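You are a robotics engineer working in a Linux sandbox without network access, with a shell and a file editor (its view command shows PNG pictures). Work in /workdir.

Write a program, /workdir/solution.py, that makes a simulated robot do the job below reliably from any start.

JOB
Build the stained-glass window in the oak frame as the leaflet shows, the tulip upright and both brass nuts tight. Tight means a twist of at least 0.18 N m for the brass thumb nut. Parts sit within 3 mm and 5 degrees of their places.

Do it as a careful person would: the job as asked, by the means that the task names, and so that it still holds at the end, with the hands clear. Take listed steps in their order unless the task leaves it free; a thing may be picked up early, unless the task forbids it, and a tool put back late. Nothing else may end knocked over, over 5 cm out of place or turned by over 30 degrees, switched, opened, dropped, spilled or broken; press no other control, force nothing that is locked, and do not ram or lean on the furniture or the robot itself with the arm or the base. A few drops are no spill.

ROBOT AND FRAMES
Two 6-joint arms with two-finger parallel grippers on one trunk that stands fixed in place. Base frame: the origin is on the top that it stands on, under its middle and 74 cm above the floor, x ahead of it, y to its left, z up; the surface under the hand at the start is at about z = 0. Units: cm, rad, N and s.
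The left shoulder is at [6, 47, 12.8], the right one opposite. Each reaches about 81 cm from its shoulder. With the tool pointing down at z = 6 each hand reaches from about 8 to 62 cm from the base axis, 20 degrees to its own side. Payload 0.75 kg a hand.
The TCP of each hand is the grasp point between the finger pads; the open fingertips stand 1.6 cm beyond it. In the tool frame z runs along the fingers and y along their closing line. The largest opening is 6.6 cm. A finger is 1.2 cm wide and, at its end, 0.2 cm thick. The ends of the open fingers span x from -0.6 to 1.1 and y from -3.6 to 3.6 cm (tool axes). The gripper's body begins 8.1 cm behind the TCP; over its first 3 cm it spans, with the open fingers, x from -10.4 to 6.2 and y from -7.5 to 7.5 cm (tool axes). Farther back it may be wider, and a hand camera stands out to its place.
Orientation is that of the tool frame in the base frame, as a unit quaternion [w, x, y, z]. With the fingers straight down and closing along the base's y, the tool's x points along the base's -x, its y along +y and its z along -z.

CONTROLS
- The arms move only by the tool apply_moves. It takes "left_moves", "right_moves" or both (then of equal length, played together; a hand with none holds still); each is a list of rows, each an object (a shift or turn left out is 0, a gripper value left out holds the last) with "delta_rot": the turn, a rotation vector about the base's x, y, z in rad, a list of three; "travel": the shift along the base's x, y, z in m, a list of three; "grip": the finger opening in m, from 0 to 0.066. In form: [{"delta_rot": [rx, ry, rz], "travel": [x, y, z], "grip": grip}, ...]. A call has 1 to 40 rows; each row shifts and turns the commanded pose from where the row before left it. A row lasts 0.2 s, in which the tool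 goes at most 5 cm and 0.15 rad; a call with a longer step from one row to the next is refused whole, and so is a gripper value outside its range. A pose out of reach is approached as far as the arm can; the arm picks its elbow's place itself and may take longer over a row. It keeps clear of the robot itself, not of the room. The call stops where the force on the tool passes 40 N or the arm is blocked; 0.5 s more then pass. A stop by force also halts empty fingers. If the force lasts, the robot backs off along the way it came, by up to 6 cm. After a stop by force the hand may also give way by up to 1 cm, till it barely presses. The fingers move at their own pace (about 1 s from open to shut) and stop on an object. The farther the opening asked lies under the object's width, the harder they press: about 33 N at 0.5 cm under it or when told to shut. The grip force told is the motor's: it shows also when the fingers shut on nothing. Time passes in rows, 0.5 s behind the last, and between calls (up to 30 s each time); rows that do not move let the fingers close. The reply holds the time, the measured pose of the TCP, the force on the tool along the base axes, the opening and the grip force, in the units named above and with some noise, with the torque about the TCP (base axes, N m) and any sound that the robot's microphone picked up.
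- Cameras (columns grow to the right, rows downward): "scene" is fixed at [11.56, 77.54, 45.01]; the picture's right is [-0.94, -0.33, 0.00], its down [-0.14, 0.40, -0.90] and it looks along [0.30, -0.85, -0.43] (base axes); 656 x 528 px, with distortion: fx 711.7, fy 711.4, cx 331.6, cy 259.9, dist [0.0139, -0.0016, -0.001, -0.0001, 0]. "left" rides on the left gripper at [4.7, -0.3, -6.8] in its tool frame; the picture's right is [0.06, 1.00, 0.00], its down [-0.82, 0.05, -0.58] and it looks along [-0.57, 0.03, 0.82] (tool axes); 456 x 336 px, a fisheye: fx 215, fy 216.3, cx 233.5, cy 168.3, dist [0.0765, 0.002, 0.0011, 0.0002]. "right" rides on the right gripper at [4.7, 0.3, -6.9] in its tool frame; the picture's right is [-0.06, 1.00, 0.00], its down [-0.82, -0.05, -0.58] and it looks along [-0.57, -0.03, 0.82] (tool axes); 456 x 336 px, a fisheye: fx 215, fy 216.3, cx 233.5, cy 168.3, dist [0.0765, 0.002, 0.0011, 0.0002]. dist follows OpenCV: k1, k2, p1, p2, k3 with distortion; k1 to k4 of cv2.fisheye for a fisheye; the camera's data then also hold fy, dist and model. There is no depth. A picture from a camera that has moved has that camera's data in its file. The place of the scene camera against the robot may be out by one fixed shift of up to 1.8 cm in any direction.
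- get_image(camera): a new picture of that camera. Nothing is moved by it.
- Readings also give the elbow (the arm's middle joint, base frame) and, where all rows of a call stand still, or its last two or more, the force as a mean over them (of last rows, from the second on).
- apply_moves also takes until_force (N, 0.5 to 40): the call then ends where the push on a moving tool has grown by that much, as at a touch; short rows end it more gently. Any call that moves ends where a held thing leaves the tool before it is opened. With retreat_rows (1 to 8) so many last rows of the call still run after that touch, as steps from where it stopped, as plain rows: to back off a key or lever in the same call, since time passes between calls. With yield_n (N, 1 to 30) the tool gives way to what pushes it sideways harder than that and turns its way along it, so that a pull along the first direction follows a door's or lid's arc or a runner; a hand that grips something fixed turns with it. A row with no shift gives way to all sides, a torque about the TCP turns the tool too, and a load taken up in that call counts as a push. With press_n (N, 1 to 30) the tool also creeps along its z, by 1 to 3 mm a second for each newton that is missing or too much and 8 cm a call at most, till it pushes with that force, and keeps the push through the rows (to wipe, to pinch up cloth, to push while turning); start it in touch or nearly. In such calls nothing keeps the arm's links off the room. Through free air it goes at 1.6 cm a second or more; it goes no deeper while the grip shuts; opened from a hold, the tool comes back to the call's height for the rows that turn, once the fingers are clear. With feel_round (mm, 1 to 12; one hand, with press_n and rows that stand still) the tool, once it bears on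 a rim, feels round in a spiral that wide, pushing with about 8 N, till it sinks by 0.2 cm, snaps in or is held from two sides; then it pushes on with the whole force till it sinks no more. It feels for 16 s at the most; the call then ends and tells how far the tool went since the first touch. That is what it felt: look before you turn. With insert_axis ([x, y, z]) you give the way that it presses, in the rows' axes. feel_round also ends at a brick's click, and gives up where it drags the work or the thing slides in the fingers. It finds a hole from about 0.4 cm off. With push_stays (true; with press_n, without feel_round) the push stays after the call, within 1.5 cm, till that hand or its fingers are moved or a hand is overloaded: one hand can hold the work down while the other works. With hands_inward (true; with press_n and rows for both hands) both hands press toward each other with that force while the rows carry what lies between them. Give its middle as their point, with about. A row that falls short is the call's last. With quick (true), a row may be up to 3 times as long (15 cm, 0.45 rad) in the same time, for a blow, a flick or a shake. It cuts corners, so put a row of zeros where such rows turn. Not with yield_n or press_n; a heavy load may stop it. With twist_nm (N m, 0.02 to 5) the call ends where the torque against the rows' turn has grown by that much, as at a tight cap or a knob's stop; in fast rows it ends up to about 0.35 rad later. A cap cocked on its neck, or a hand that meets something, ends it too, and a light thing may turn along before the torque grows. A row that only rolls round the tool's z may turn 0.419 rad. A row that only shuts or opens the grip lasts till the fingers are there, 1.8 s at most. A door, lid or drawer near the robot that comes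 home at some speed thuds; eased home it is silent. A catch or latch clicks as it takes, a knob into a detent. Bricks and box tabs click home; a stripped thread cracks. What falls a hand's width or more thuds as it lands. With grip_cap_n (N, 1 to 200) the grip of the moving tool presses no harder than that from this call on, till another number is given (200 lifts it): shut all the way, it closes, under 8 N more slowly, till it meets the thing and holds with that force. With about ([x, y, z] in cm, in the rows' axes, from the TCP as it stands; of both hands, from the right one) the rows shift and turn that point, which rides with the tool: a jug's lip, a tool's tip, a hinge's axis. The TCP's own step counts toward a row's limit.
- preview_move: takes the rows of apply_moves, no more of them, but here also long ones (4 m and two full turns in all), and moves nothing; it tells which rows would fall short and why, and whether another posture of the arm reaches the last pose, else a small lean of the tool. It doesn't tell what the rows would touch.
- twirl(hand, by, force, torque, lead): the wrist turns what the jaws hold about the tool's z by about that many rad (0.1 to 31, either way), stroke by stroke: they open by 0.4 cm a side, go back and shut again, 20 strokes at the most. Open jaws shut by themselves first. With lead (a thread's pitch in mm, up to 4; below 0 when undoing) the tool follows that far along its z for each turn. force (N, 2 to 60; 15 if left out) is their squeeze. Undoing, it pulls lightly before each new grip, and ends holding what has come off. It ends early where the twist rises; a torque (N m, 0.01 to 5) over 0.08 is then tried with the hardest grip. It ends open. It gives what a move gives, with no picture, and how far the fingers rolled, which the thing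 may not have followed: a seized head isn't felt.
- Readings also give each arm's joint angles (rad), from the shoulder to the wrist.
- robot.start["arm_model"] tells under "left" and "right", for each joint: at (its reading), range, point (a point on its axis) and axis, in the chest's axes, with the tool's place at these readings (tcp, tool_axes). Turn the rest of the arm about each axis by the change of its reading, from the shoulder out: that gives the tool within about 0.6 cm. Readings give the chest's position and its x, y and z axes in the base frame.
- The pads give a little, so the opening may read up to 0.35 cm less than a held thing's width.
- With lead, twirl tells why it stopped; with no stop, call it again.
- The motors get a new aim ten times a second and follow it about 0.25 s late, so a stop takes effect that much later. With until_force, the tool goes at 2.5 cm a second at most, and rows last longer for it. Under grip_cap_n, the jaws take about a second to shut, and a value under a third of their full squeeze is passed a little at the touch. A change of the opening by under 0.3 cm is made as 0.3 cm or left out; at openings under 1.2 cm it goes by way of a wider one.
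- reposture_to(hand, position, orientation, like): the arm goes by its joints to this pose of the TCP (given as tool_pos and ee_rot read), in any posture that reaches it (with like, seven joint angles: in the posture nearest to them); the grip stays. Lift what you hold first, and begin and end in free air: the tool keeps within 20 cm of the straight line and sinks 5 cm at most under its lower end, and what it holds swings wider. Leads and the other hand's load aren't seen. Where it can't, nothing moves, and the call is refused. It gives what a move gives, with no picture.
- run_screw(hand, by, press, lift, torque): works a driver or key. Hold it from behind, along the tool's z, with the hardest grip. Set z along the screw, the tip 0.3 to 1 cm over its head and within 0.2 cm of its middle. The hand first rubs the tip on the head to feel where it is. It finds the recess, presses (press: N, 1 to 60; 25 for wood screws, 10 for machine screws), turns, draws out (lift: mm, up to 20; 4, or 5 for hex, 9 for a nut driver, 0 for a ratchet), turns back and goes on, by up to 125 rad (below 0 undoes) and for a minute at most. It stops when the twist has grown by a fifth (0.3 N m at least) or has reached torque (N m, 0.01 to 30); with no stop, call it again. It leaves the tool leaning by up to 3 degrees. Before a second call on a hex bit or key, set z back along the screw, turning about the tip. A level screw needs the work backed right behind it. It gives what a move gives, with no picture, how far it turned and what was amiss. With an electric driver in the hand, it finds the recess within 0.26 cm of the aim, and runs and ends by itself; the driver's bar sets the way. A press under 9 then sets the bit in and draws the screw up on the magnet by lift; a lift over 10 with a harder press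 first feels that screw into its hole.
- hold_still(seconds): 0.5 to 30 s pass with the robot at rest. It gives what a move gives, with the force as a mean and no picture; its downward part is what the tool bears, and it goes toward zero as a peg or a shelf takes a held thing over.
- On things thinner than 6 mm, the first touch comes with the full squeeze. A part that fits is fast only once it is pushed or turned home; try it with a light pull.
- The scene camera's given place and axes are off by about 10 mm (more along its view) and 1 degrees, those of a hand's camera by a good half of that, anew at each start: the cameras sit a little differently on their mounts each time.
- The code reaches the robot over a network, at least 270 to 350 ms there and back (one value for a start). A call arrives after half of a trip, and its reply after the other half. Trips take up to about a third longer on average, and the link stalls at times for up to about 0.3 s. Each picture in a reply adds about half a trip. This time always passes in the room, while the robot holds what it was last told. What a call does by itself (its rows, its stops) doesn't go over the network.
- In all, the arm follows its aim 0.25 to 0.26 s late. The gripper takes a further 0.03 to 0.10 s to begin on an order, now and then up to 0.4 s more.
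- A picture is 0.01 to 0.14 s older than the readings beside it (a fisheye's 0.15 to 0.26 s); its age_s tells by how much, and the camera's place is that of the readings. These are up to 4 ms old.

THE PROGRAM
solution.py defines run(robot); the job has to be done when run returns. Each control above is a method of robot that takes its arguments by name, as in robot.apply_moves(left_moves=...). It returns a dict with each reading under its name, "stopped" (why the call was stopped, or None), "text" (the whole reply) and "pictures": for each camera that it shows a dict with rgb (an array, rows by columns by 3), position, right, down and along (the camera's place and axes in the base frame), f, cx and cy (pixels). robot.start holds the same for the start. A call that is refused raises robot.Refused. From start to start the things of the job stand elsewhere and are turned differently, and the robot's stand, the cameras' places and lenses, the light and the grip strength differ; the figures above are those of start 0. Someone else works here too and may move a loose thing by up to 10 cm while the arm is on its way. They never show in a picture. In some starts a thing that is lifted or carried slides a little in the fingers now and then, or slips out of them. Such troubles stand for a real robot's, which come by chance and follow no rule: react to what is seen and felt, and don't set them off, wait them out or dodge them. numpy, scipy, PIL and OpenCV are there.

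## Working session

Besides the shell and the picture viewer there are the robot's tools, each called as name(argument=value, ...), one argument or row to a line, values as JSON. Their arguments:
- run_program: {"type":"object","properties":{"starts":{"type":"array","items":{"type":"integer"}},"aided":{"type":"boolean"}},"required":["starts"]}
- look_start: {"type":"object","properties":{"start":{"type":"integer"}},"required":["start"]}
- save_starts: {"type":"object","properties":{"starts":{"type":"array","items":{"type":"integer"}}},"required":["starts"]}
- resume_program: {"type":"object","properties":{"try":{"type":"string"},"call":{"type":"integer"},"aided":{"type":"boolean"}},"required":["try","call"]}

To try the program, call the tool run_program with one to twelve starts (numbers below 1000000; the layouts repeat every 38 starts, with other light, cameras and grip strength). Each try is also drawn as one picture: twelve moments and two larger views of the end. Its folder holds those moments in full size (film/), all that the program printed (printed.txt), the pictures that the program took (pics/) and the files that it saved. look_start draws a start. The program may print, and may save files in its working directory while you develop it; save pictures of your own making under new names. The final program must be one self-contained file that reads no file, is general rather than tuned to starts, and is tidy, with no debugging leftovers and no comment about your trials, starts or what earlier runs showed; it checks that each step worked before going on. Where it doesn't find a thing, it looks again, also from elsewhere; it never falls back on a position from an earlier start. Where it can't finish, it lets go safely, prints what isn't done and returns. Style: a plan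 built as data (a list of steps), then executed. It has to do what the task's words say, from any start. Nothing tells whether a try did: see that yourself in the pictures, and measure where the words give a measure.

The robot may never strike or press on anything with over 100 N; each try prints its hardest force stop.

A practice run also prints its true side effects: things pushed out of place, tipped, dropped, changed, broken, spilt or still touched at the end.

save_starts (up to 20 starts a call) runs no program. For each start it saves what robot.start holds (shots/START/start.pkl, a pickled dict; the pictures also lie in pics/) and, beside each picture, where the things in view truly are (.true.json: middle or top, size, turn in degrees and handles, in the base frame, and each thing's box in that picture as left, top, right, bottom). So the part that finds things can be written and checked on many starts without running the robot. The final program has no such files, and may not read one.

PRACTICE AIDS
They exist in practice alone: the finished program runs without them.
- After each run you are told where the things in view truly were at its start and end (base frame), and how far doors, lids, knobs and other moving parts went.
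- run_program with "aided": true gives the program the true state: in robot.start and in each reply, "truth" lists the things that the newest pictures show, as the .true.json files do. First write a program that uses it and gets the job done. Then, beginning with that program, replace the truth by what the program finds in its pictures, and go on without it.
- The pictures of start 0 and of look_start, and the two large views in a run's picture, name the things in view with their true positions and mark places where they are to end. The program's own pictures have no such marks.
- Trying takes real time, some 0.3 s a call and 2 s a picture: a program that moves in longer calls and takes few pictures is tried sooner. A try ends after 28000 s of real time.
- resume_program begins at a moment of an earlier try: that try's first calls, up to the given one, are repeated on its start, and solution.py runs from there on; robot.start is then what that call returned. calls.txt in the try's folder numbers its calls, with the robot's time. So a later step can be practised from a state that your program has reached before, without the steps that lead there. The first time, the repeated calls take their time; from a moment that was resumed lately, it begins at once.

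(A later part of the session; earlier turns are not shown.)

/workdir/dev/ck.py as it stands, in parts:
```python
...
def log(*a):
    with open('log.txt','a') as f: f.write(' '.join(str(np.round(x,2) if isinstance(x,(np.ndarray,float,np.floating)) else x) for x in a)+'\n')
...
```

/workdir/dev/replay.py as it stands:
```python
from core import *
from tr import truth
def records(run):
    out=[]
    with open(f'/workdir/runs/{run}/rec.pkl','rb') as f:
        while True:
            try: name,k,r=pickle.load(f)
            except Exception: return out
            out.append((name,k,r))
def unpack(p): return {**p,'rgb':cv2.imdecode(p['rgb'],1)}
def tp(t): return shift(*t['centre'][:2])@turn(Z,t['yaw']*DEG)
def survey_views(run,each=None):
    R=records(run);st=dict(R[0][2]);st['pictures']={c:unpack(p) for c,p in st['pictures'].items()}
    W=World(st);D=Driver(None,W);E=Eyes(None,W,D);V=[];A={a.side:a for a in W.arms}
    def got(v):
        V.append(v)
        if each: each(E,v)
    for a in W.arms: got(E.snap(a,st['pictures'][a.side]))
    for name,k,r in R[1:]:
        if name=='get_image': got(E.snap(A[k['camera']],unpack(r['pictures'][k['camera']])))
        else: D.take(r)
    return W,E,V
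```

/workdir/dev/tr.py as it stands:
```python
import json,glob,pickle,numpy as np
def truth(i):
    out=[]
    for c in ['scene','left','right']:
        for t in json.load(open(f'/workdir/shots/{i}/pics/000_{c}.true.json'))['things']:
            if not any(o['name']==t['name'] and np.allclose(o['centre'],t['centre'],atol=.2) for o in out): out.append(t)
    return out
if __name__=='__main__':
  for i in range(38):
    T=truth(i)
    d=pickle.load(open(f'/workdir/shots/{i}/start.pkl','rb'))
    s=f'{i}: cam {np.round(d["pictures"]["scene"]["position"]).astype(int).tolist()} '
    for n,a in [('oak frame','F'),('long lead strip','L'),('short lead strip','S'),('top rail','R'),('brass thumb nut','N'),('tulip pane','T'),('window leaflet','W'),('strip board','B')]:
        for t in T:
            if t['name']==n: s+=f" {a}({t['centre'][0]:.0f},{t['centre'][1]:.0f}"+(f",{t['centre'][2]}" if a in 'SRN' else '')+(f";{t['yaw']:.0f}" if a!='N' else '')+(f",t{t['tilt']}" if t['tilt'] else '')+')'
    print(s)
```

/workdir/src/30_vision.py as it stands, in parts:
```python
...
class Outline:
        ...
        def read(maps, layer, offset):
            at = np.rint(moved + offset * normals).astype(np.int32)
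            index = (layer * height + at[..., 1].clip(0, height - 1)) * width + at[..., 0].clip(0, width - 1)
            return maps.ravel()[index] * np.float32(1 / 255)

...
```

```bash
cd /workdir && python3 dev/sm.py 020 2>&1 | cut -c1-220 | head -60; cat dev/sm.py; cat dev/rec.py dev/ck.py
```

```text
start380 0:8 1:116 2:8h 3:16 4:17hhT 5:9! 6:13 7:8! 8:9 9:8 10:11 11:12 12:8 13:7
start383 0:9 1:110 2:8! 3:10 4:10 5:9! 6:16! 7:17! 8:7 9:9 10:14 11:14 12:9 13:7
start384 0:27 1:55 2:9h 3:11 4:12 5:17T 6:5h 7:0TTTTTTTT
start386 0:24 1:22 2:20hhh! 3:11h! 4:12h! 5:18! 6:16! 7:8! 8:8h 9:11h 10:8h 11:5 12:15 13:0TTTTTTTT
start389 0:6 1:5 2:25! 3:25h 4:748hpTTTTTTTT
start392 0:85 1:32 2:758TTTTTT 3:21hhh! 4:9h 5:27 6:283TTT!!!! 7:87! 8:75 9:103 10:9hh 11:5 12:10T!! 13:63
start393 0:13 1:9 2:20h 3:301hTTTTTTTT!
start399 0:6 1:15 2:11! 3:22h 4:7hS 5:7! 6:11! 7:78! 8:8 9:8 10:9h 11:31 12:31 13:35!
start401 0:160T 1:27 2:16h! 3:8h 4:19h! 5:7! 6:37! 7:13h! 8:14h 9:7h 10:18h 11:16TT 12:8TTTTTTTT!
start406 0:15 1:29 2:10hhh 3:12 4:9 5:6 6:15 7:8hpTT! 8:9! 9:15 10:9 11:68T 12:7T 13:13
start411 0:12 1:21 2:7S 3:11hhh! 4:13hhh 5:9! 6:118T!! 7:9h! 8:8 9:8hhh 10:29h 11:5 12:7TTTTTTTT
start413 0:5 1:36 2:9hhh! 3:13h! 4:10hhh! 5:15! 6:14! 7:16p! 8:11h 9:8hhhhT 10:9h 11:26 12:8 13:13TTTTT
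"""sm.py run... : per step summary of a log"""
import sys,re,glob
for d in sys.argv[1:]:
  for dd in sorted(glob.glob('/workdir/runs/'+d+'*')):
    L=open(dd+'/log.txt').read().split('\nSTEP ')[1:];out=[]
    for s in L:
        k=s.split()[0];ck=re.findall(r'CK (\d+) .* t=(\d+)',s);n=len(re.findall(r'\n    at ',s));h=s.count('HANDOVER');tr=s.count('TROUBLE')
        w='!'*len(re.findall('watch False',s))
        out.append(f"{k}:{n}"+'h'*h+'p'*s.count('PUTDOWN')+'T'*tr+w+'S'*s.count('SOUND'))
    print(dd[-8:],' '.join(out))
import pickle,time
class Recorder:
    """logs calls (pictures as png) to rec.pkl"""
    def __init__(s,robot):
        s.r=robot;s.start=robot.start;s.Refused=robot.Refused;s.f=open('rec.pkl','wb');s.n=0;s.last=robot.start;s.put('start',{},robot.start);s.pics=0;s.pic={}
    def put(s,name,k,r):
        r=dict(r)
        if r.get('pictures'): r['pictures']={c:{**p,'rgb':cv2.imencode('.png',p['rgb'])[1]} for c,p in r['pictures'].items() if c!='scene' or name!='start'}
        pickle.dump((name,k,r),s.f);s.f.flush()
    def __getattr__(s,name):
        def call(**k):
            r=getattr(s.r,name)(**k);s.n+=1;s.put(name,k,r)
            if name=='get_image': s.pics+=1;s.pic=r
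            elif name!='preview_move': s.last=r
            return r
        return call
import os
def log(*a):
    with open('log.txt','a') as f: f.write(' '.join(str(np.round(x,2) if isinstance(x,(np.ndarray,float,np.floating)) else x) for x in a)+'\n')
np.set_printoptions(precision=2,suppress=True,linewidth=200)
def dump(B,tag):
    """checkpoint for resume_program"""
    W=B.world;P=W.parts();ix={id(p):i for i,p in enumerate(P)}
    enc=lambda v:('#',ix[id(v)]) if isinstance(v,Body) else ('g',tuple(v)) if isinstance(v,Grip) else ('v',v)
    d=dict(cov=W.covariance,parts=[{k:enc(v) for k,v in vars(p).items() if k!='kind'} for p in P],room=(W.room[1][0].bounds[1,1],W.room[2][0].bounds[0,0],W.room[3][0].bounds[0,1]),start=getattr(B,'start0',None) or B.robot.start,tag=tag)
    pickle.dump(d,open(f'ck_{B.robot.n+getattr(B,"n0",0)}.pkl','wb'));log('CK',B.robot.n+getattr(B,'n0',0),tag,'t=%.0f cpu=%.0f'%(B.robot.last['time'],time.process_time()))
def load(robot,path):
    d=pickle.load(open(path,'rb'));st=robot.start;robot.start=d['start'];B=Builder(robot);robot.start=st;B.start0=d['start'];B.n0=int(path.split('ck_')[1][:-4])
    W=B.world;P=W.parts();W.covariance=d['cov'];W.room=room_shapes(*d['room'])
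    for p,vs in zip(P,d['parts']): vars(p).update({k:P[v] if t=='#' else Grip(*v) if t=='g' else v for k,(t,v) in vs.items()})
    return B,d['tag']
class Spy:
    """logs fits and saves overlays"""
    def __init__(s,B):
        s.B=B;E=B.eyes;m=E.measure;s.n=0;s.view=None;s.txt='';s.on=False;sn=E.snap
        def measure(view,thing,*a,**k):
            r=m(view,thing,*a,**k)
            if view is s.view and len(s.txt)<90: s.txt+=' %s%.2f'%(thing.name[:2],r.quality)
            return r
        def snap(arm,*a):
            s.flush();s.view=sn(arm,*a);s.txt='';s.call=B.robot.n+getattr(B,'n0',0);s.state=None;return s.view
        E.measure=measure;E.snap=snap;pl=B.driver.play
        def play(*a,**k):
            s.flush();r=pl(*a,**k)
            if not r: log('  STOP',B.robot.n+getattr(B,'n0',0),B.driver.stop,extra(B.robot.last)[:200])
            t=B.robot.last['text']
            if 'hear' in t or 'sound' in t or 'thud' in t or 'click' in t or 'crack' in t: log('  SOUND',[l for l in t.split('\n') if any(w in l for w in('hear','sound','thud','click','crack'))])
            return r
        B.driver.play=play
    def flush(s):
        v=s.view;s.view=None
        if v is None or not s.on: return
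        s.B.eyes.aim(v);items=s.B.world.shapes();pts=[]
        for k,(sh,p) in enumerate(items):
            if norm(carry(p,sh.middle)-v.pose[:3,3])<45: pts.append(Outline(v,sh,p,[i for i in items if i[1] is not p],gap=3).projected(p)[0])
        os.makedirs('ov',exist_ok=True);pickle.dump((cv2.imencode('.png',v.rgb)[1],pts,f'{s.call}{v.arm.side[0]}'+s.txt),open(f'ov/{s.call}.pkl','wb'));log('  pic',s.call,v.arm.side[0],s.txt)
def truth_of(B,name,near):
    r=B.robot.r.get_image(camera='scene');B.robot.n+=1;c=[t for t in r.get('truth',[]) if name in t['name']]
    return c and (lambda t:(t['centre'],t['yaw'],t['tilt'],t['foot_top_z']))(min(c,key=lambda t:norm(np.array(t['centre'])-near)))
def extra(r):
    return ' | '.join(l for l in r['text'].split('\n') if not l.startswith(('time','left_','right_','chest')) and 'allow a turn' not in l)
def force(B,arm): return np.array(B.robot.last.get(arm.side+'_mean force',B.robot.last[arm.side+'_ft_force']))
def resume(robot):
    B,tag=load(robot,'/workdir/runs/'+open('/workdir/dev/resume.txt').read().strip());S=Spy(B);S.on=True;return B,S,tag
```

```bash
cd /workdir && cat dev/ins.py dev/insall.sh dev/fk.py dev/lay3.py; grep -n "stroke" runs/020_start413/log.txt | cut -c1-160 | head -70
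```

```text
"""ins.py tag runglob [steps]: replays recorded insertions through the present estimator; prints the estimated miss at the real entry"""
from core import *
from replay import records,unpack
import re
exec(open('/workdir/dev/ck.py').read())
log=lambda *a:None
class R0:
    n=0
    def __init__(s,st): s.start=st
def events(run):
    L=open(f'/workdir/runs/{run}/log.txt').read().split('\n');out=[];cur=None
    for l in L:
        m=re.match(r"CK (\d+) \((\d+), 'held'\)",l)
        if m: cur=dict(ck=int(m[1]),k=int(m[2]),ats=[],stud=None)
        elif cur and l.startswith('    at '):
            z=[float(x) for x in re.search(r'z \[(.*?)\]',l)[1].split()];cur['ats'].append((int(l.split()[1]),np.mean(z)))
        elif cur and l.startswith('TROUBLE'): cur['fail']=True;out.append(cur);cur=None
        elif cur and l.startswith(' located'): out.append(cur);cur=None
    return out
def replay(run,R,e,verbose=False,show=None):
    B,_=load(R0(None),f'/workdir/runs/{run}/ck_{e["ck"]}.pkl');W,F,E,D=B.world,B.fitting,B.eyes,B.driver
    step=PLAN[e['k']];arm=[a for a in W.arms if a.load][0];part=arm.load;seat=F.seat(step)
    for t in F.built():
        if t.kind is LONG: W.reset(t,B.frame,shift(np.sign(t.place[0,3])*SOCKET_U,0,SOCKET_FLOOR),STANDING if 'STANDING' in globals() else spread(.03,.03,.02,.05,.05,1.5))
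    lim=seat.entry-(0.3 if part.kind is NUT else 1.0 +.3*(part.kind is SHORT))
    end=next((c for c,z in e['ats'] if z<lim and all(z2<seat.entry for c2,z2 in e['ats'] if c2>c)),None) if not e.get('fail') else e['ats'][-1][0] if e['ats'] else None
    if end is None: return
    A={a.side:a for a in W.arms};i=e['ck']+1;first=True;obs=0;errs=[]
    while i<=end:
        n,k,r=R[i]
        if n=='get_image':
            if first:
                first=False;tw=min(part.kind.twins,key=lambda t:norm(twist_of(invert(seat.place)@part.world()@t)[3:]));W.relabel(part,tw)
            pics=[]
            while R[i][0]=='get_image': pics.append(R[i]);i+=1
            q=list(pics);F.watching=len(pics)>1;obs+=len(pics)>1
            class Rob:
                def get_image(s,camera): p=q.pop(0);assert p[1]['camera']==camera;return {'pictures':{camera:unpack(p[2]['pictures'][camera])}}
            E.robot=Rob();V=[];sn=E.snap
            E.snap=lambda a:(V.append(sn(a)),V[-1])[1]
            try: F.watch(part)
            except Trouble as t: print('  trouble',t)
            E.snap=sn
            T=[t for t in pics[-1][2].get('truth') or [] if part.name.split()[0] in t['name'] and norm(part.middle()-t['centre'])<5]
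            if T: errs.append(T[0]['tilt']-np.arccos(abs(part.world()[2,2]))/DEG if T[0]['tilt']<90 else 180-T[0]['tilt']-np.arccos(abs(part.world()[2,2]))/DEG)
            if verbose: print('  ',i,F.miss(step,part).ravel(),twist_of(invert(seat.place)@part.world())[3:]/DEG,T and T[0]['tilt'],part.middle()-(T[0]['centre'] if T else 0))
            if show is not None: show+=[draw(E.aim(v),W.shapes(),s=2,txt=str(i)) for v in V]
        else: D.take(r);i+=1
    return F.miss(step,part),obs,errs,part.kind.name
if __name__=='__main__':
    rows=[]
    for d in sorted(sum((glob.glob('/workdir/runs/'+g+'*') for g in sys.argv[2].split(',')),[])):
        run=os.path.basename(d);R=records(run)
        for e in events(run):
            if len(sys.argv)>3 and str(e['k']) not in sys.argv[3].split(','): continue
            if e.get('fail') or len(e['ats'])>130: continue
            o=replay(run,R,e)
            if o: rows.append((run,e['k'],len(e['ats']),*o))
    pickle.dump(rows,open(f'/workdir/tmp/ins_{sys.argv[1]}.pkl','wb'))
cd /workdir/dev; python3 ins.py $1_a 020_start38,020_start399 $2 & python3 ins.py $1_b 020_start4,020_start392,020_start393 $2; wait; python3 insr.py $1
import os,pickle,sys;os.makedirs('/workdir/tmp/fk',exist_ok=True);os.chdir('/workdir/tmp/fk')
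exec(open('/workdir/solution.py').read());exec(open('/workdir/dev/fake.py').read())
sys.path.insert(0,'/workdir/dev');import lay2
I=int(sys.argv[1])
def srun(s,start):
    W,S=lay2.world_of(I)
    for a,b in zip(s.world.things,W.things):
        a.name=b.name
        if b.found: s.world.reset(a,None,b.place,np.zeros((6,6)))
    s.world.room=room_shapes(W.room[1][0].bounds[1,1],W.room[2][0].bounds[0,0],W.room[3][0].bounds[0,1])
    for a in s.world.arms: s.eyes.snap(a,start['pictures'][a.side])
Survey.run=srun;Eyes.measure=lambda s,v,t,e=0:Fit(0,0,0,.8,50);Eyes.measure_fingers=lambda s,v:0
g=Driver.grip
def grip(s,arm,o,**k): g(s,arm,o or s.w-.1,**k)
Driver.grip=grip;_co=Hands.reach
def co(s,t,p): s.driver.w=p.grip.width;_co(s,t,p)
Hands.reach=co;_st=Fitting.stroke
def st(s,step,pick,h,*a): r=_st(s,step,pick,h,*a);return (r[0],False) if h>0 else (.1,True)
Fitting.stroke=st
_fs=Fitting.feel_stud;Fitting.feel_stud=lambda s,st,n,top:(_fs(s,st,n,top),top)[1]
open('log.txt','w');run(Fake(I))
"""dry run of the planner over a layout"""
from lay2 import *
PASS=pickle.load(open('passes.pkl','rb')) if os.path.exists('passes.pkl') else {}
def dry(i,verbose=False,frame=None):
    W,S=world_of(i);P=Planner(W);P.passes=PASS;out=[];t0=time.process_time();C=np.zeros((6,6))
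    if frame is not None: S.frame.place=frame(S.frame.place)
    for k,step in enumerate(PLAN):
        seat=seat_of(step,S.frame);c=[t for t in W.things if t.name==step.part and not t.built and t.known()]
        O=P.outlook(c[0],seat);th=c[0];tag='';tot=0
        if not np.isfinite(min(o.min() for o in O.values())): tag='NOSEAT'
        else:
          for n in range(8):
            if not isinstance(th.parent,Arm):
                t2,pk=P.choose(c,O)
                if pk is None: tag+='NOPICK(%.0f,%.0f)'%tuple(th.middle()[:2]);break
                th=t2;c=[th];arm,held=pk.arm,pk.grip;tw=twist_of(invert(pk.tool)@held.tool)
                if norm(tw[3:])>.01: tag+='a'
                if held.width==6: tag+='e'
                if n==0: tot=pk.cost
                arm.joints=arm.joints_for(shift(z=3)@th.world()@held.tool);W.reset(th,arm,invert(held.tool),C)
            own,_,rel=P.placings(th,seat,arm,[held])[0];pk,m=P.takeover(th,arm,held,O,own);pl=P.stopover(th,arm,held,O,pk.cost if pk else own)
            if pl is not None: tag+='p';W.reset(th,None,pl,C)
            elif pk: tag+='h';arm.joints=m;pl=th.world();arm,held=pk.arm,pk.grip;arm.joints=arm.joints_for(pl@held.tool);W.reset(th,arm,invert(held.tool),C)
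            else:
                if not np.isfinite(own): tag+='STUCK'
                elif rel>7.5: tag+='d%.1f'%rel
                if np.isfinite(own): tot-=rel+6*(rel>7.5)
                break
          else: tag+='LOOP'
        W.reset(th,S.frame,step.place,C)
        if step.action=='screw':
            try:
                pk,a=P.stroke(th,seat)
                if a<3: tag+='s%d/%d'%(a/DEG,np.arccos(-pk.tool[2,2])/DEG)
            except Trouble: tag+='NOTURN'
        th.built=True
        if tot>14: tag+='$%d'%tot
        if tag: out.append(f'{k}{step.part[0].upper()}:'+tag)
    F=S.frame.world();print(i,'F(%.0f,%.0f;%.0f)'%(*F[:2,3],np.arctan2(F[1,0],F[0,0])/DEG%180),' '.join(out),'%.0fs'%(time.process_time()-t0),flush=True)
if __name__=='__main__':
    for i in map(int,sys.argv[1:]): dry(i)
    pickle.dump(PASS,open('passes.pkl','wb'))
726:  stroke 705 right lean 0 h 0.6 turned 179.81 False [(21.3, 27.0)]
727:  stroke 709 right lean 0 h 0.55 turned 179.65 False [(21.3, 27.0)]
729:  stroke 714 right lean 0 h 0.5 turned 180.17 False [(21.2, 25.0)]
730:  stroke 718 right lean 0 h 0.45 turned 179.92 False [(21.2, 25.0)]
731:  stroke 722 right lean 0 h 0.4 turned 179.69 False [(21.2, 25.0)]
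733:  stroke 727 right lean 0 h 0.35 turned 179.84 False [(21.0, -154.0)]
734:  stroke 731 right lean 0 h 0.3 turned 179.93 False [(21.0, -154.0)]
735:  stroke 735 right lean 0 h 0.25 turned 179.6 False [(21.0, -154.0)]
737:  stroke 740 right lean 0 h 0.2 turned 180.09 False [(20.9, 26.0)]
738:  stroke 744 right lean 0 h 0.15 turned 179.85 False [(20.9, 26.0)]
739:  stroke 748 right lean 0 h 0.1 turned 179.77 False [(20.9, 26.0)]
741:  stroke 753 right lean 0 h 0.05 turned 179.36 False [(20.7, -154.0)]
743:  stroke 757 right lean 0 h 0.0 turned 14.56 True [(20.7, -154.0)]
745:  stroke 761 right lean 0 h 0 turned 17.17 True [(20.7, -154.0)]
794:  stroke 811 left lean 30 h 0.6 turned 119.77 False [(21.3, 60.0), (20.7, 9.0)]
795:  stroke 815 left lean 30 h 0.57 turned 120.2 False [(21.3, 60.0), (20.7, 9.0)]
797:  stroke 820 left lean 30 h 0.53 turned 119.91 False [(21.2, -173.0), (20.7, 9.0)]
798:  stroke 824 left lean 30 h 0.5 turned 120.0 False [(21.2, -173.0), (20.7, 9.0)]
799:  stroke 828 left lean 30 h 0.47 turned 119.54 False [(21.2, -173.0), (20.7, 9.0)]
801:  stroke 833 left lean 30 h 0.43 turned 119.67 False [(21.1, -171.0), (20.7, 9.0)]
802:  stroke 837 left lean 30 h 0.4 turned 120.24 False [(21.1, -171.0), (20.7, 9.0)]
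803:  stroke 841 left lean 30 h 0.37 turned 119.99 False [(21.1, -171.0), (20.7, 9.0)]
805:  stroke 846 left lean 30 h 0.33 turned 120.53 False [(21.0, -171.0), (20.7, 9.0)]
806:  stroke 850 left lean 30 h 0.3 turned 120.12 False [(21.0, -171.0), (20.7, 9.0)]
807:  stroke 854 left lean 30 h 0.27 turned 119.85 False [(21.0, -171.0), (20.7, 9.0)]
809:  stroke 859 left lean 30 h 0.23 turned 120.16 False [(20.9, -171.0), (20.7, 9.0)]
810:  stroke 863 left lean 30 h 0.2 turned 119.58 False [(20.9, -171.0), (20.7, 9.0)]
811:  stroke 867 left lean 30 h 0.17 turned 119.8 False [(20.9, -171.0), (20.7, 9.0)]
813:  stroke 872 left lean 30 h 0.13 turned 120.17 False [(20.8, -170.0), (20.7, 9.0)]
814:  stroke 876 left lean 30 h 0.1 turned 120.16 False [(20.8, -170.0), (20.7, 9.0)]
815:  stroke 880 left lean 30 h 0.07 turned 120.03 False [(20.8, -170.0), (20.7, 9.0)]
817:  stroke 885 left lean 30 h 0.03 turned 119.75 False [(20.7, -171.0), (20.7, 9.0)]
819:  stroke 889 left lean 30 h 0.0 turned 29.07 True [(20.7, -171.0), (20.7, 9.0)]
821:  stroke 893 left lean 31 h 0 turned 99.96 False [(20.7, -171.0), (20.7, 9.0)]
824:  stroke 898 left lean 31 h 0 turned 95.38 False [(20.7, 45.0), (20.7, 10.0)]
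825:  stroke 902 left lean 30 h 0 turned 118.12 False [(20.7, 45.0), (20.7, 10.0)]
827:  stroke 906 left lean 32 h 0 turned 73.38 False [(20.7, 45.0), (20.7, 10.0)]
842:  stroke 911 left lean 31 h 0 turned 98.44 False [(20.8, 44.0), (20.8, 10.0)]
844:  stroke 915 left lean 31 h 0 turned 98.59 False [(20.8, 44.0), (20.8, 10.0)]
846:  stroke 919 left lean 31 h 0 turned 99.02 False [(20.8, 44.0), (20.8, 10.0)]
849:  stroke 924 left lean 31 h 0 turned 100.39 False [(20.7, 43.0), (20.7, 10.0)]
850:  stroke 928 left lean 30 h 0 turned 118.39 False [(20.7, 43.0), (20.7, 10.0)]
852:  stroke 932 left lean 32 h 0 turned 59.43 False [(20.7, 43.0), (20.7, 10.0)]
855:  stroke 937 left lean 31 h 0 turned 101.17 False [(20.7, 42.0), (20.7, 10.0)]
867:  stroke 952 left lean 30 h 0.19 turned 119.16 False [(20.7, 42.0), (20.7, 10.0)]
869:  stroke 956 left lean 31 h 0.15 turned 96.94 False [(20.7, 42.0), (20.7, 10.0)]
871:  stroke 961 left lean 30 h 0.13 turned 119.12 False [(20.7, 42.0), (20.7, 10.0)]
873:  stroke 965 left lean 32 h 0.09 turned 60.19 False [(20.7, 42.0), (20.7, 10.0)]
875:  stroke 969 left lean 31 h 0.08 turned 99.83 False [(20.7, 42.0), (20.7, 10.0)]
878:  stroke 974 left lean 31 h 0.05 turned 104.03 False [(20.7, 41.0), (20.7, 10.0)]
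880:  stroke 978 left lean 31 h 0.02 turned 104.7 False [(20.7, 41.0), (20.7, 10.0)]
882:  stroke 982 left lean 30 h 0 turned 105.74 False [(20.7, 41.0), (20.7, 10.0)]
885:  stroke 987 left lean 31 h 0 turned 101.6 False [(20.7, 41.0), (20.7, 10.0)]
887:  stroke 991 left lean 31 h 0 turned 100.81 False [(20.7, 41.0), (20.7, 10.0)]
889:  stroke 995 left lean 31 h 0 turned 94.14 False [(20.7, 41.0), (20.7, 10.0)]
892:  stroke 1000 left lean 31 h 0 turned 104.82 False [(20.7, 40.0), (20.7, 10.0)]
893:  stroke 1004 left lean 30 h 0 turned 119.67 False [(20.7, 40.0), (20.7, 10.0)]
895:  stroke 1008 left lean 31 h 0 turned 67.64 False [(20.7, 40.0), (20.7, 10.0)]
900:  stroke 1013 left lean 31 h 0 turned 102.83 False [(20.7, 40.0), (20.7, 10.0)]
902:  stroke 1017 left lean 31 h 0 turned 101.82 False [(20.7, 40.0), (20.7, 10.0)]
904:  stroke 1021 left lean 30 h 0 turned 103.95 False [(20.7, 40.0), (20.7, 10.0)]
907:  stroke 1026 left lean 31 h 0 turned 100.29 False [(20.7, 39.0), (20.7, 10.0)]
920:  stroke 1040 left lean 30 h 0.15 turned 120.36 False [(20.7, 39.0), (20.7, 11.0)]
922:  stroke 1044 left lean 32 h 0.11 turned 76.48 False [(20.7, 39.0), (20.7, 11.0)]
925:  stroke 1049 left lean 31 h 0.09 turned 103.79 False [(20.7, 39.0), (20.7, 11.0)]
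926:  stroke 1053 left lean 30 h 0.06 turned 120.12 False [(20.7, 39.0), (20.7, 11.0)]
928:  stroke 1057 left lean 32 h 0.03 turned 85.0 False [(20.7, 39.0), (20.7, 11.0)]
932:  stroke 1062 left lean 31 h 0.01 turned 103.86 False [(20.7, 38.0), (20.7, 11.0)]
934:  stroke 1066 left lean 31 h 0 turned 94.94 False [(20.7, 38.0), (20.7, 11.0)]
936:  stroke 1070 left lean 31 h 0 turned 105.61 False [(20.7, 38.0), (20.7, 11.0)]
```

```bash
cd /workdir && awk '/^STEP 7/,/^STEP 8/' runs/020_start384/log.txt | grep -v "^    at" | cut -c1-170 | head -120
```

```text
STEP 7 short strip
CK 384 7 t=1001 cpu=54
  pic 384 r  oa0.70 oa0.68 lo0.66 lo0.62 sh0.75 sh0.71 sh0.81 sh0.69 sh0.82 sh0.59
  reach 385 short strip [ 17.83 -24.02   0.58] right w 0.9 open 2.9 cost 10.59 askew [12. -0.  0.] misses 0
  pic 389 r  sh0.47 sh0.45
  pic 391 r  sh0.29 sh0.29
TROUBLE 392 the short strip is not seen where it was
CK 392 (7, 'trouble') t=1031 cpu=57
 SEARCH 392 short strip [ 17.76 -24.     0.63]
  pic 395 r 
   try oak f [32.99 -3.47  0.01] 0.71
   try strip [ 27.26 -33.45  -0.  ] 0.83
   try short [ 18.  -24.    0.6] 0.19
   try short [ 20.5  -24.25   0.6 ] 0.18
  pic 397 r  oa0.74 st0.81
  pic 399 r 
   try oak f [32.9  -3.25  0.01] 0.72
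   try strip [ 27.24 -33.37   0.  ] 0.83
   try short [ 18.  -24.    0.6] 0.19
   try short [28.25 -7.    0.6 ] -0.04
   try short [28.  -9.5  0.6] 0.32
   try short [  5.75 -36.75   0.6 ] 0.26
 found 401 [28.22 -9.43  0.32] [ 0.07 -0.09  0.99]
TROUBLE 401 no hand can bring the short strip to its place
CK 401 (7, 'trouble') t=1067 cpu=65
 SEARCH 401 short strip [28.22 -9.43  0.32]
  pic 401 r  oa0.74 st0.83 sh0.33 sh0.48
  pic 404 r 
   try oak f [32.95 -3.36  0.01] 0.76
   try strip [ 27.2  -33.42   0.  ] 0.56
   try pane  [31.46 22.96 -0.  ] 0.68
   try short [28.25 -7.75  0.6 ] 0.18
   try short [ 28.   -10.25   0.6 ] 0.25
   try short [ 28.  -14.5   0.6] 0.35
   try short [28.25 -1.    0.6 ] 0.21
  pic 406 r  oa0.72 pa0.71 sh0.39 sh0.37 sh0.39 sh0.47
   try oak f [33.01 -3.33  0.01] 0.73
   try strip [ 27.32 -33.42   0.  ] 0.68
   try pane  [31.5  22.97 -0.  ] 0.71
   try short [ 18.  -24.    0.6] 0.35
 found 410 [ 17.9  -24.05   0.59] [-0.1   0.02  1.  ]
  reach 410 short strip [ 17.9  -24.05   0.59] right w 0.9 open 2.9 cost 10.92 askew [0. 0. 0.] misses 1
  pic 410 r  oa0.68 st0.76 pa0.76 sh0.46
  pic 414 r  sh0.39 sh0.47
  pic 416 r  sh0.41 sh0.41
TROUBLE 420 the fingers missed the short strip
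CK 420 (7, 'trouble') t=1133 cpu=72
 SEARCH 420 short strip [ 17.82 -23.92   0.6 ]
  pic 423 r 
   try oak f [32.93 -3.37  0.01] 0.50
   try strip [ 27.26 -33.53   0.  ] 0.86
   try short [ 18.  -24.    0.6] 0.22
   try short [ 20.5 -24.5   0.6] 0.19
  pic 425 r  st0.89
  pic 427 r 
   try oak f [32.75 -3.41  0.01] 0.66
   try strip [ 27.21 -33.47   0.  ] 0.86
   try short [ 17.75 -24.     0.6 ] 0.29
   try short [ 28.  -13.5   0.6] 0.10
   try short [ 28.  -11.    0.6] 0.33
   try short [ 32.  -17.5   0.6] 0.40
  pic 429 r  oa0.75 sh0.36 sh0.46 sh0.55 sh0.34
  pic 432 l 
  pic 434 l 
  pic 436 l 
  pic 438 l 
  pic 440 l 
  pic 443 r 
  pic 445 r 
  pic 447 r 
  pic 449 r 
  pic 451 r 
   try oak f [32.89 -3.32  0.01] 0.81
   try strip [ 27.21 -33.49   0.  ] 0.83
   try pane  [31.46 22.92 -0.  ] 0.82
   try short [ 17.75 -24.     0.6 ] 0.21
   try short [ 15.75 -61.25   0.6 ] 0.36
   try short [ 18.25 -61.25   0.6 ] 0.29
   try short [ 13.   -61.25   0.6 ] 0.39
 found 453 [ 12.98 -61.17   0.55] [0.11 0.03 0.99]
TROUBLE 453 no hand can bring the short strip to its place
CK 453 (7, 'trouble') t=1222 cpu=82
 SEARCH 453 short strip [ 12.98 -61.17   0.55]
  pic 453 r  st0.90 sh0.09
  pic 455 r 
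   try strip [ 27.13 -33.48   0.  ] 0.71
   try short [ 22.25 -53.     0.6 ] 0.32
   try short [ 20.25 -55.5    0.6 ] 0.34
   try short [ 17.75 -61.75   0.6 ] 0.23
   try short [ 20.5  -61.75   0.6 ] 0.29
 found 457 [ 22.27 -52.88   0.59] [-0.02 -0.    1.  ]
  reach 457 short strip [ 22.27 -52.88   0.59] right w 0.9 open 2.9 cost 9.44 askew [0. 0. 0.] misses 2
  pic 457 r  st0.74 sh0.26 sh0.28 sh0.36
  pic 461 r  sh0.23 sh0.18
TROUBLE 462 the short strip is not seen where it was
CK 462 (7, 'trouble') t=1249 cpu=85
 SEARCH 462 short strip [ 22.27 -52.88   0.59]
  pic 465 r 
   try strip [ 27.2  -33.44   0.  ] 0.70
   try short [ 29.5  -44.25   0.6 ] 0.32
   try short [ 23.25 -52.     0.6 ] 0.31
   try short [ 25.   -49.75   0.6 ] 0.20
   try short [ 27.25 -47.     0.6 ] 0.27
 found 467 [ 29.01 -44.44   0.55] [ 0.01 -0.02  1.  ]
  reach 467 short strip [ 29.01 -44.44   0.55] right w 0.9 open 2.9 cost 12.71 askew [0. 0. 0.] misses 3
  pic 467 r  st0.76 sh0.27 sh0.32 sh0.26
  pic 472 r  sh0.33 sh0.34
  pic 474 r  sh0.43 sh0.43
  STOP 475 stopped in row 5 (right hand): the force on the tool passed its limit at 53 N (the readings are from after the stop); the commanded pose is now the measured on
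TROUBLE 476 the fingers do not get round the short strip
CK 476 (7, 'trouble') t=1292 cpu=92
 SEARCH 476 short strip [ 28.7  -44.32   0.52]
    TRUTH 479 top rail [ 25.2 -47.8   1.4] 51.0 3
  pic 479 r 
   try strip [ 27.2  -33.48   0.  ] 0.70
   try short [ 30.25 -44.     0.6 ] 0.25
   try short [ 24.75 -50.75   0.6 ] 0.27
   try short [ 21.5  -54.75   0.6 ] 0.25
   try short [ 26.75 -48.25   0.6 ] 0.26
  pic 481 r  st0.70 sh0.25 sh0.19 sh0.24
```

```bash
cd /workdir && awk '/^STEP 7/,/^STEP 8/' runs/020_start406/log.txt | grep -v "^    at" | cut -c1-170 | head -70; awk '/^STEP 0/,/^STEP 1/' runs/020_start401/log.txt | cut -c1-170 | head -30; cat dev/core.py dev/replay.py dev/lay2.py
```

```text
STEP 7 short strip
CK 333 7 t=901 cpu=49
  pic 333 r  oa0.82 lo0.67 lo0.71 sh0.76 sh0.69 sh0.78
  reach 334 short strip [ 25.78 -30.26   0.77] right w 0.9 open 2.9 cost 12.93 askew [0. 0. 0.] misses 0
    TRUTH 339 short lead strip [ 23.9 -25.    0.5] -79.0 90
  pic 339 r  sh0.06 sh0.20
TROUBLE 340 the short strip is not seen where it was
CK 340 (7, 'trouble') t=927 cpu=51
 SEARCH 340 short strip [ 25.78 -30.26   0.77]
  pic 343 r 
   try oak f [37.57  0.18  0.  ] 0.70
   try strip [ 40.07 -31.21  -0.  ] 0.88
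   try pane  [35.48 28.26 -0.  ] 0.57
   try short [ 24.25 -25.25   0.6 ] 0.40
 found 345 [ 24.17 -25.51   0.57] [-0.05  0.01  1.  ]
  reach 345 short strip [ 24.17 -25.51   0.57] right w 0.9 open 2.9 cost 8.79 askew [0. 0. 0.] misses 1
  pic 345 r  oa0.79 st0.88 pa0.71 sh0.56
  pic 350 r  sh0.37 sh0.42
  pic 352 r  sh0.29 sh0.34
TROUBLE 353 the short strip is not seen where it was
CK 353 (7, 'trouble') t=964 cpu=55
 SEARCH 353 short strip [ 24.16 -25.3    0.29]
  pic 356 r 
   try oak f [37.74  0.28  0.  ] 0.69
   try strip [ 40.14 -31.41  -0.  ] 0.88
   try short [ 24.25 -25.5    0.6 ] 0.43
 found 358 [ 24.09 -25.44   0.48] [-0.04  0.04  1.  ]
  reach 358 short strip [ 24.09 -25.44   0.48] right w 0.9 open 2.9 cost 9.76 askew [0. 0. 0.] misses 2
  pic 358 r  oa0.72 st0.91 sh0.56
  pic 362 r  sh0.44 sh0.44
  pic 364 r  sh0.38 sh0.39
  shut 366 1.09 lean 32 [ 0.07 -0.15  0.   -0.    0.    0.11]
    held-err 368 [ 0.08 -0.29 -0.02] tilt 90 87
  hold 368 1.09 [ 0.01  0.01 -0.36  0.62 -0.24  0.17]
 PUTDOWN 368 [18.72  7.95  0.56]
  pic 368 r  sh0.57 sh0.56
    held-err 371 [ 0.14 -0.14  0.22] tilt 90 88
  hold 371 1.09 [ 0.05  0.01 -0.4   0.67 -0.75  0.51]
  pic 371 r  sh0.70 sh0.66
  reach 375 short strip [18.72  7.95  0.56] right w 1.2 open 3.2 cost 11.74 askew [0. 0. 0.] misses 2
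    TRUTH 380 short lead strip [18.7  8.1  0.5] 145.0 90
  pic 380 r  sh0.72
  pic 382 r  sh0.72 sh0.75
  shut 384 1.09 lean 30 [-0.03  0.02  0.   -0.   -0.   -0.19]
    held-err 386 [ 0.18 -0.48  0.15] tilt 91 89
  hold 386 1.09 [-0.21 -0.01  0.31 -0.13 -0.38  0.7 ]
 HANDOVER 386
  pic 386 r  sh0.73
    held-err 389 [ 0.28 -0.3   0.09] tilt 119 61
  hold 389 1.09 [-0.21 -0.04  0.33 -0.83 -0.47  1.03]
  reach 389 short strip [21.28 -7.09 24.37] left w 0.9 open 2.9 cost 9.17 askew [0. 0. 0.] misses 2
  pic 389 r  sh0.77
    held-err 393 [ 0.3  -0.24  0.04] tilt 119 61
  pic 393 l  sh0.63
    held-err 395 [ 0.21 -0.05 -0.03] tilt 119 61
  pic 395 l  sh0.67
  shut 397 0.78 lean 61 [ 0.12  0.   -0.07  0.    0.14  0.  ]
    held-err 400 [ 0.19 -0.05 -0.1 ] tilt 119 61
  hold 400 0.78 [-0.16  0.   -0.06 -0.39 -0.98 -0.42]
CK 400 (7, 'held') t=1085 cpu=65
  pic 400 l  sh0.72 sh0.72
    held-err 406 [ 0.11  0.02 -0.08] tilt 179 0
  hold 406 0.78 [ -0.19   0.02   2.54 178.69  -0.27   0.9 ]
 over 406 release 0.5 watch False lean 1 frame-err [ 0.28 -0.11]
  pic 406 l  sh0.54 sh0.51 oa0.68 oa0.68 lo0.00 lo0.55
    held-err 408 [ 0.21 -0.03 -0.06] tilt 179 0
  hold 408 0.78 [ -0.18   0.02   2.48 178.65  -0.37   1.05]
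  pic 408 l  sh0.54 sh0.53 oa0.74 lo0.00 lo0.58
    TRUTH 418 short lead strip [36.6  6.7 11.3] -83.0 180
  pic 418 l 
STEP 0 long strip
CK 26 0 t=87 cpu=17
  reach 26 long strip [ 55.25 -24.2   10.  ] right w 1.2 open 3.2 cost 1.37 askew [0. 0. 0.] misses 0
  pic 26 r  oa0.76 st0.50 st0.81 pa0.67 to0.77 to0.66 br0.77 sh0.59 sh0.69 sh0.43
  pic 31 r  st0.90 lo0.90
  pic 33 r  st0.91 lo0.95
  shut 35 1.18 lean 69 [-0.    0.14  0.    0.27  0.   -0.  ]
    held-err 37 [0.12 0.04 3.42] tilt 0 1
  hold 37 1.18 [ 0.05 -0.01  0.15 -0.06  0.98  0.15]
CK 37 (0, 'held') t=128 cpu=18
  pic 37 r  lo0.91
    held-err 43 [0.25 0.7  3.28] tilt 11 2
  hold 43 1.18 [ -0.07  -0.02   0.13  -0.18 -10.58   0.14]
  pic 43 r  lo0.48 lo0.74
    held-err 44 [0.24 0.64 2.98] tilt 11 10
 over 44 release 0.0 watch True lean 71 frame-err [0.18 0.26]
  pic 44 l  oa0.58 oa0.58 lo0.62
    at 45 0.21 [1.25 1.25] z [5.53 5.55] F [-0.31  2.88 26.86]
    held-err 46 [0.15 0.88 3.04] tilt 12 4
  hold 46 1.18 [  0.26  -0.02   0.05  -0.44 -23.14   0.34]
  pic 46 r  lo0.47 lo0.66
    held-err 47 [0.15 0.89 2.94] tilt 12 8
  pic 47 l  oa0.58 oa0.58 lo0.63
    at 48 0.28 [-0.3 -0.3] z [2.73 2.74] F [-0.62 -3.84 37.38]
    at 49 -0.03 [-0.22 -0.22] z [2.84 2.85] F [-0.52 -2.1   2.66]
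    at 50 0.03 [-0.04 -0.04] z [2.91 2.91] F [-1.3  -3.05  2.88]
  STOP 52 stopped in row 6 (right hand): the force on the tool passed its limit at 40 N (the readings are from after the stop); the commanded pose is now the measured one
    at 52 0.27 [0.17 0.16] z [3.13 3.12] F [-1.02 -1.29  3.73]
    at 53 -0.13 [-0.01 -0.  ] z [3.08 3.08] F [ 2.08  3.17 -8.17]
    at 54 0.01 [-0.04 -0.04] z [2.97 2.97] F [-0.6  -3.1   2.85]
"""loads the src modules into one namespace, plus drawing helpers"""
import glob,pickle,time,sys,os
os.environ.setdefault('OPENBLAS_NUM_THREADS','1')
for _f in sorted(glob.glob('/workdir/src/*.py')): exec(compile(open(_f).read(),_f,'exec'))
np.set_printoptions(precision=2,suppress=True,linewidth=200)
def rq(r,h):
    j=r[h+'_joint angles']; s=-1 if h=='left' else 1
    return np.array([s*j[0],j[1],j[3],s*j[4],j[5],s*j[6]])
def rpose(r,h):
    w,x,y,z=r[h+'_ee_rot']; return pose(Rotation.from_quat([x,y,z,w]).as_matrix(),r[h+'_tool_pos'])
def draw(view,items,others=(),s=2,txt='',crop=None):
    im=cv2.resize(np.ascontiguousarray(view.rgb[:,:,::-1]),None,fx=s,fy=s,interpolation=cv2.INTER_CUBIC)
    cols=[(255,0,255),(255,255,0),(0,0,255),(0,255,255),(255,0,0),(0,255,0)]
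    for k,(sh,pl) in enumerate(items):
        rp=view.robot_parts;view.robot_parts=[p for p in rp if p[1] is not pl]
        o=Outline(view,sh,pl,[i for i in list(items)+list(others) if i[1] is not pl],gap=6/s);view.robot_parts=rp
        for u in o.projected(pl)[0]: cv2.circle(im,tuple(np.round(((u+.5)*s-.5)*8).astype(int).tolist()),6 if s<4 else 9,cols[k%6],-1,cv2.LINE_AA,3)
    if crop is not None:
        x,y,w,h=crop;x=int(np.clip(x-w/2,0,456-w));y=int(np.clip(y-h/2,0,336-h));im=im[y*s:(y+h)*s,x*s:(x+w)*s].copy()
    cv2.putText(im,txt,(5,18),0,.55,(0,0,0),4);cv2.putText(im,txt,(5,18),0,.55,(255,255,255),1);return im
def sheet(ims,n,f='/workdir/tmp/s.png'):
    ims=list(ims)
    while len(ims)%n: ims.append(ims[0]*0)
    cv2.imwrite(f,np.vstack([np.hstack(ims[i:i+n]) for i in range(0,len(ims),n)]))
from core import *
from tr import truth
def records(run):
    out=[]
    with open(f'/workdir/runs/{run}/rec.pkl','rb') as f:
        while True:
            try: name,k,r=pickle.load(f)
            except Exception: return out
            out.append((name,k,r))
def unpack(p): return {**p,'rgb':cv2.imdecode(p['rgb'],1)}
def tp(t): return shift(*t['centre'][:2])@turn(Z,t['yaw']*DEG)
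def survey_views(run,each=None):
    R=records(run);st=dict(R[0][2]);st['pictures']={c:unpack(p) for c,p in st['pictures'].items()}
    W=World(st);D=Driver(None,W);E=Eyes(None,W,D);V=[];A={a.side:a for a in W.arms}
    def got(v):
        V.append(v)
        if each: each(E,v)
    for a in W.arms: got(E.snap(a,st['pictures'][a.side]))
    for name,k,r in R[1:]:
        if name=='get_image': got(E.snap(A[k['camera']],unpack(r['pictures'][k['camera']])))
        else: D.take(r)
    return W,E,V
"""a world built from the truth of a layout, for planner tests"""
from core import *
def tpose(t,dz=0): return shift(*t['centre'])@turn(Z,t['yaw']*DEG)@shift(z=dz)
def world_of(i):
    st=pickle.load(open(f'/workdir/shots/{i}/start.pkl','rb'));W=World(st);d=pickle.load(open(f'/workdir/dev/worlds/{i}.pkl','rb'));T=d['truth'];S=Survey(W,None,None);g=lambda n:[t for t in T if t['name']==n];C=np.zeros((6,6))
    W.reset(S.frame,None,tpose(g('oak frame')[0],-11),C)
    t=g('tulip pane')[0];W.reset(S.rack,None,tpose(t,-4.6)@shift(-4.3,8.5) if not g('pane rack') else tpose(g('pane rack')[0],-1),C)
    for p in S.panes: p.name=min([t for t in T if t['name'].endswith('pane')],key=lambda t:norm(p.middle()-t['centre']))['name']
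    W.reset(S.board,None,tpose(g('strip board')[0],-1.9),C)
    W.reset(S.leaflet,None,tpose(g('window leaflet')[0],-13.3) if g('window leaflet') else d['leaflet'],C)
    W.room=room_shapes(*((-60,72) if i==36 else d['room'][:2]),S.rack.middle()[1]+20)
    for ts,n in zip(S.loose,('top rail','brass thumb nut','short lead strip')):
        for th,t in zip(ts,g(n)):
            P=tpose(t)
            if t['tilt']>19: P=P@turn(X,t['tilt']*DEG)
            W.reset(th,None,P@shift(z={'top rail':-.45,'brass thumb nut':-1.5}.get(n,0)),C)
    return W,S
def seat_of(step,frame): return Fitting.seat(namedtuple('B','frame')(frame),step)
```

```bash
cd /workdir && python3 - <<'E'
import re,glob,collections
Q=collections.defaultdict(list)
for d in sorted(glob.glob('runs/020_*')):
    L=open(d+'/log.txt').read().split('\n');cur=None;ho=False
    for l in L:
        if 'HANDOVER' in l: ho=True
        m=re.match(r'  reach (\d+) (\w+ \w+) \[(.*?)\]',l)
        if m: cur=(int(m[1]),m[2],[]);z=float(m[3].split()[2])
        elif cur and l.startswith('  pic') and int(l.split()[1])>cur[0]:
            qs=[float(x[2:]) for x in l.split()[3:] if x[:2]==cur[1][:2]]
            if qs: cur[2].append(max(qs))
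        elif cur and (l.startswith('  shut') or l.startswith('  stroke')):
            Q[cur[1].split()[-1]+cur[1][0]*(cur[1][-1]=='p')+('H' if ho else 'F' if z>19 else '')].append((min(cur[2] or [9]),d[-3:]));cur=None;ho=False
        elif cur and l.startswith('TROUBLE'): cur=None;ho=False
for k,v in Q.items(): print(k,len(v),sorted(v)[:7])
E
cat runs/020_start413/printed.txt | tail -5; ls runs/020_start413 | head -5
```

```text
stripl 24 [(0.64, '384'), (0.79, '380'), (0.79, '406'), (0.83, '383'), (0.85, '384'), (0.86, '406'), (0.87, '389')]
pane 62 [(0.37, '392'), (0.43, '383'), (0.45, '392'), (0.49, '406'), (0.49, '413'), (0.51, '383'), (0.52, '380')]
paneH 56 [(0.29, '411'), (0.32, '393'), (0.35, '401'), (0.36, '386'), (0.38, '411'), (0.4, '406'), (0.43, '392')]
strips 32 [(0.39, '406'), (0.42, '392'), (0.51, '384'), (0.54, '406'), (0.56, '386'), (0.57, '411'), (0.58, '383')]
rail 9 [(0.54, '380'), (0.68, '411'), (0.71, '406'), (0.72, '392'), (0.75, '401'), (0.81, '386'), (0.82, '383')]
nut 15 [(0.62, '399'), (0.63, '399'), (0.63, '401'), (0.7, '406'), (0.71, '406'), (0.73, '383'), (0.73, '392')]
nutF 26 [(0.48, '401'), (0.49, '401'), (0.51, '401'), (0.52, '401'), (0.52, '401'), (0.53, '383'), (0.53, '401')]
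stripsH 4 [(0.61, '384'), (0.63, '406'), (0.64, '411'), (0.66, '401')]
done 14 t=3610 cpu=106 ['9@505:the tulip pane is not seen where it was', '13@940:the nut does not get tight', '13@1029:the nut does not get tight', '13@1108:the nut does not get tight', '13@1182:the nut does not get tight', '13@1279:the nut does not get tight']
calls.txt
ck_1029.pkl
ck_1108.pkl
ck_118.pkl
ck_1182.pkl
```

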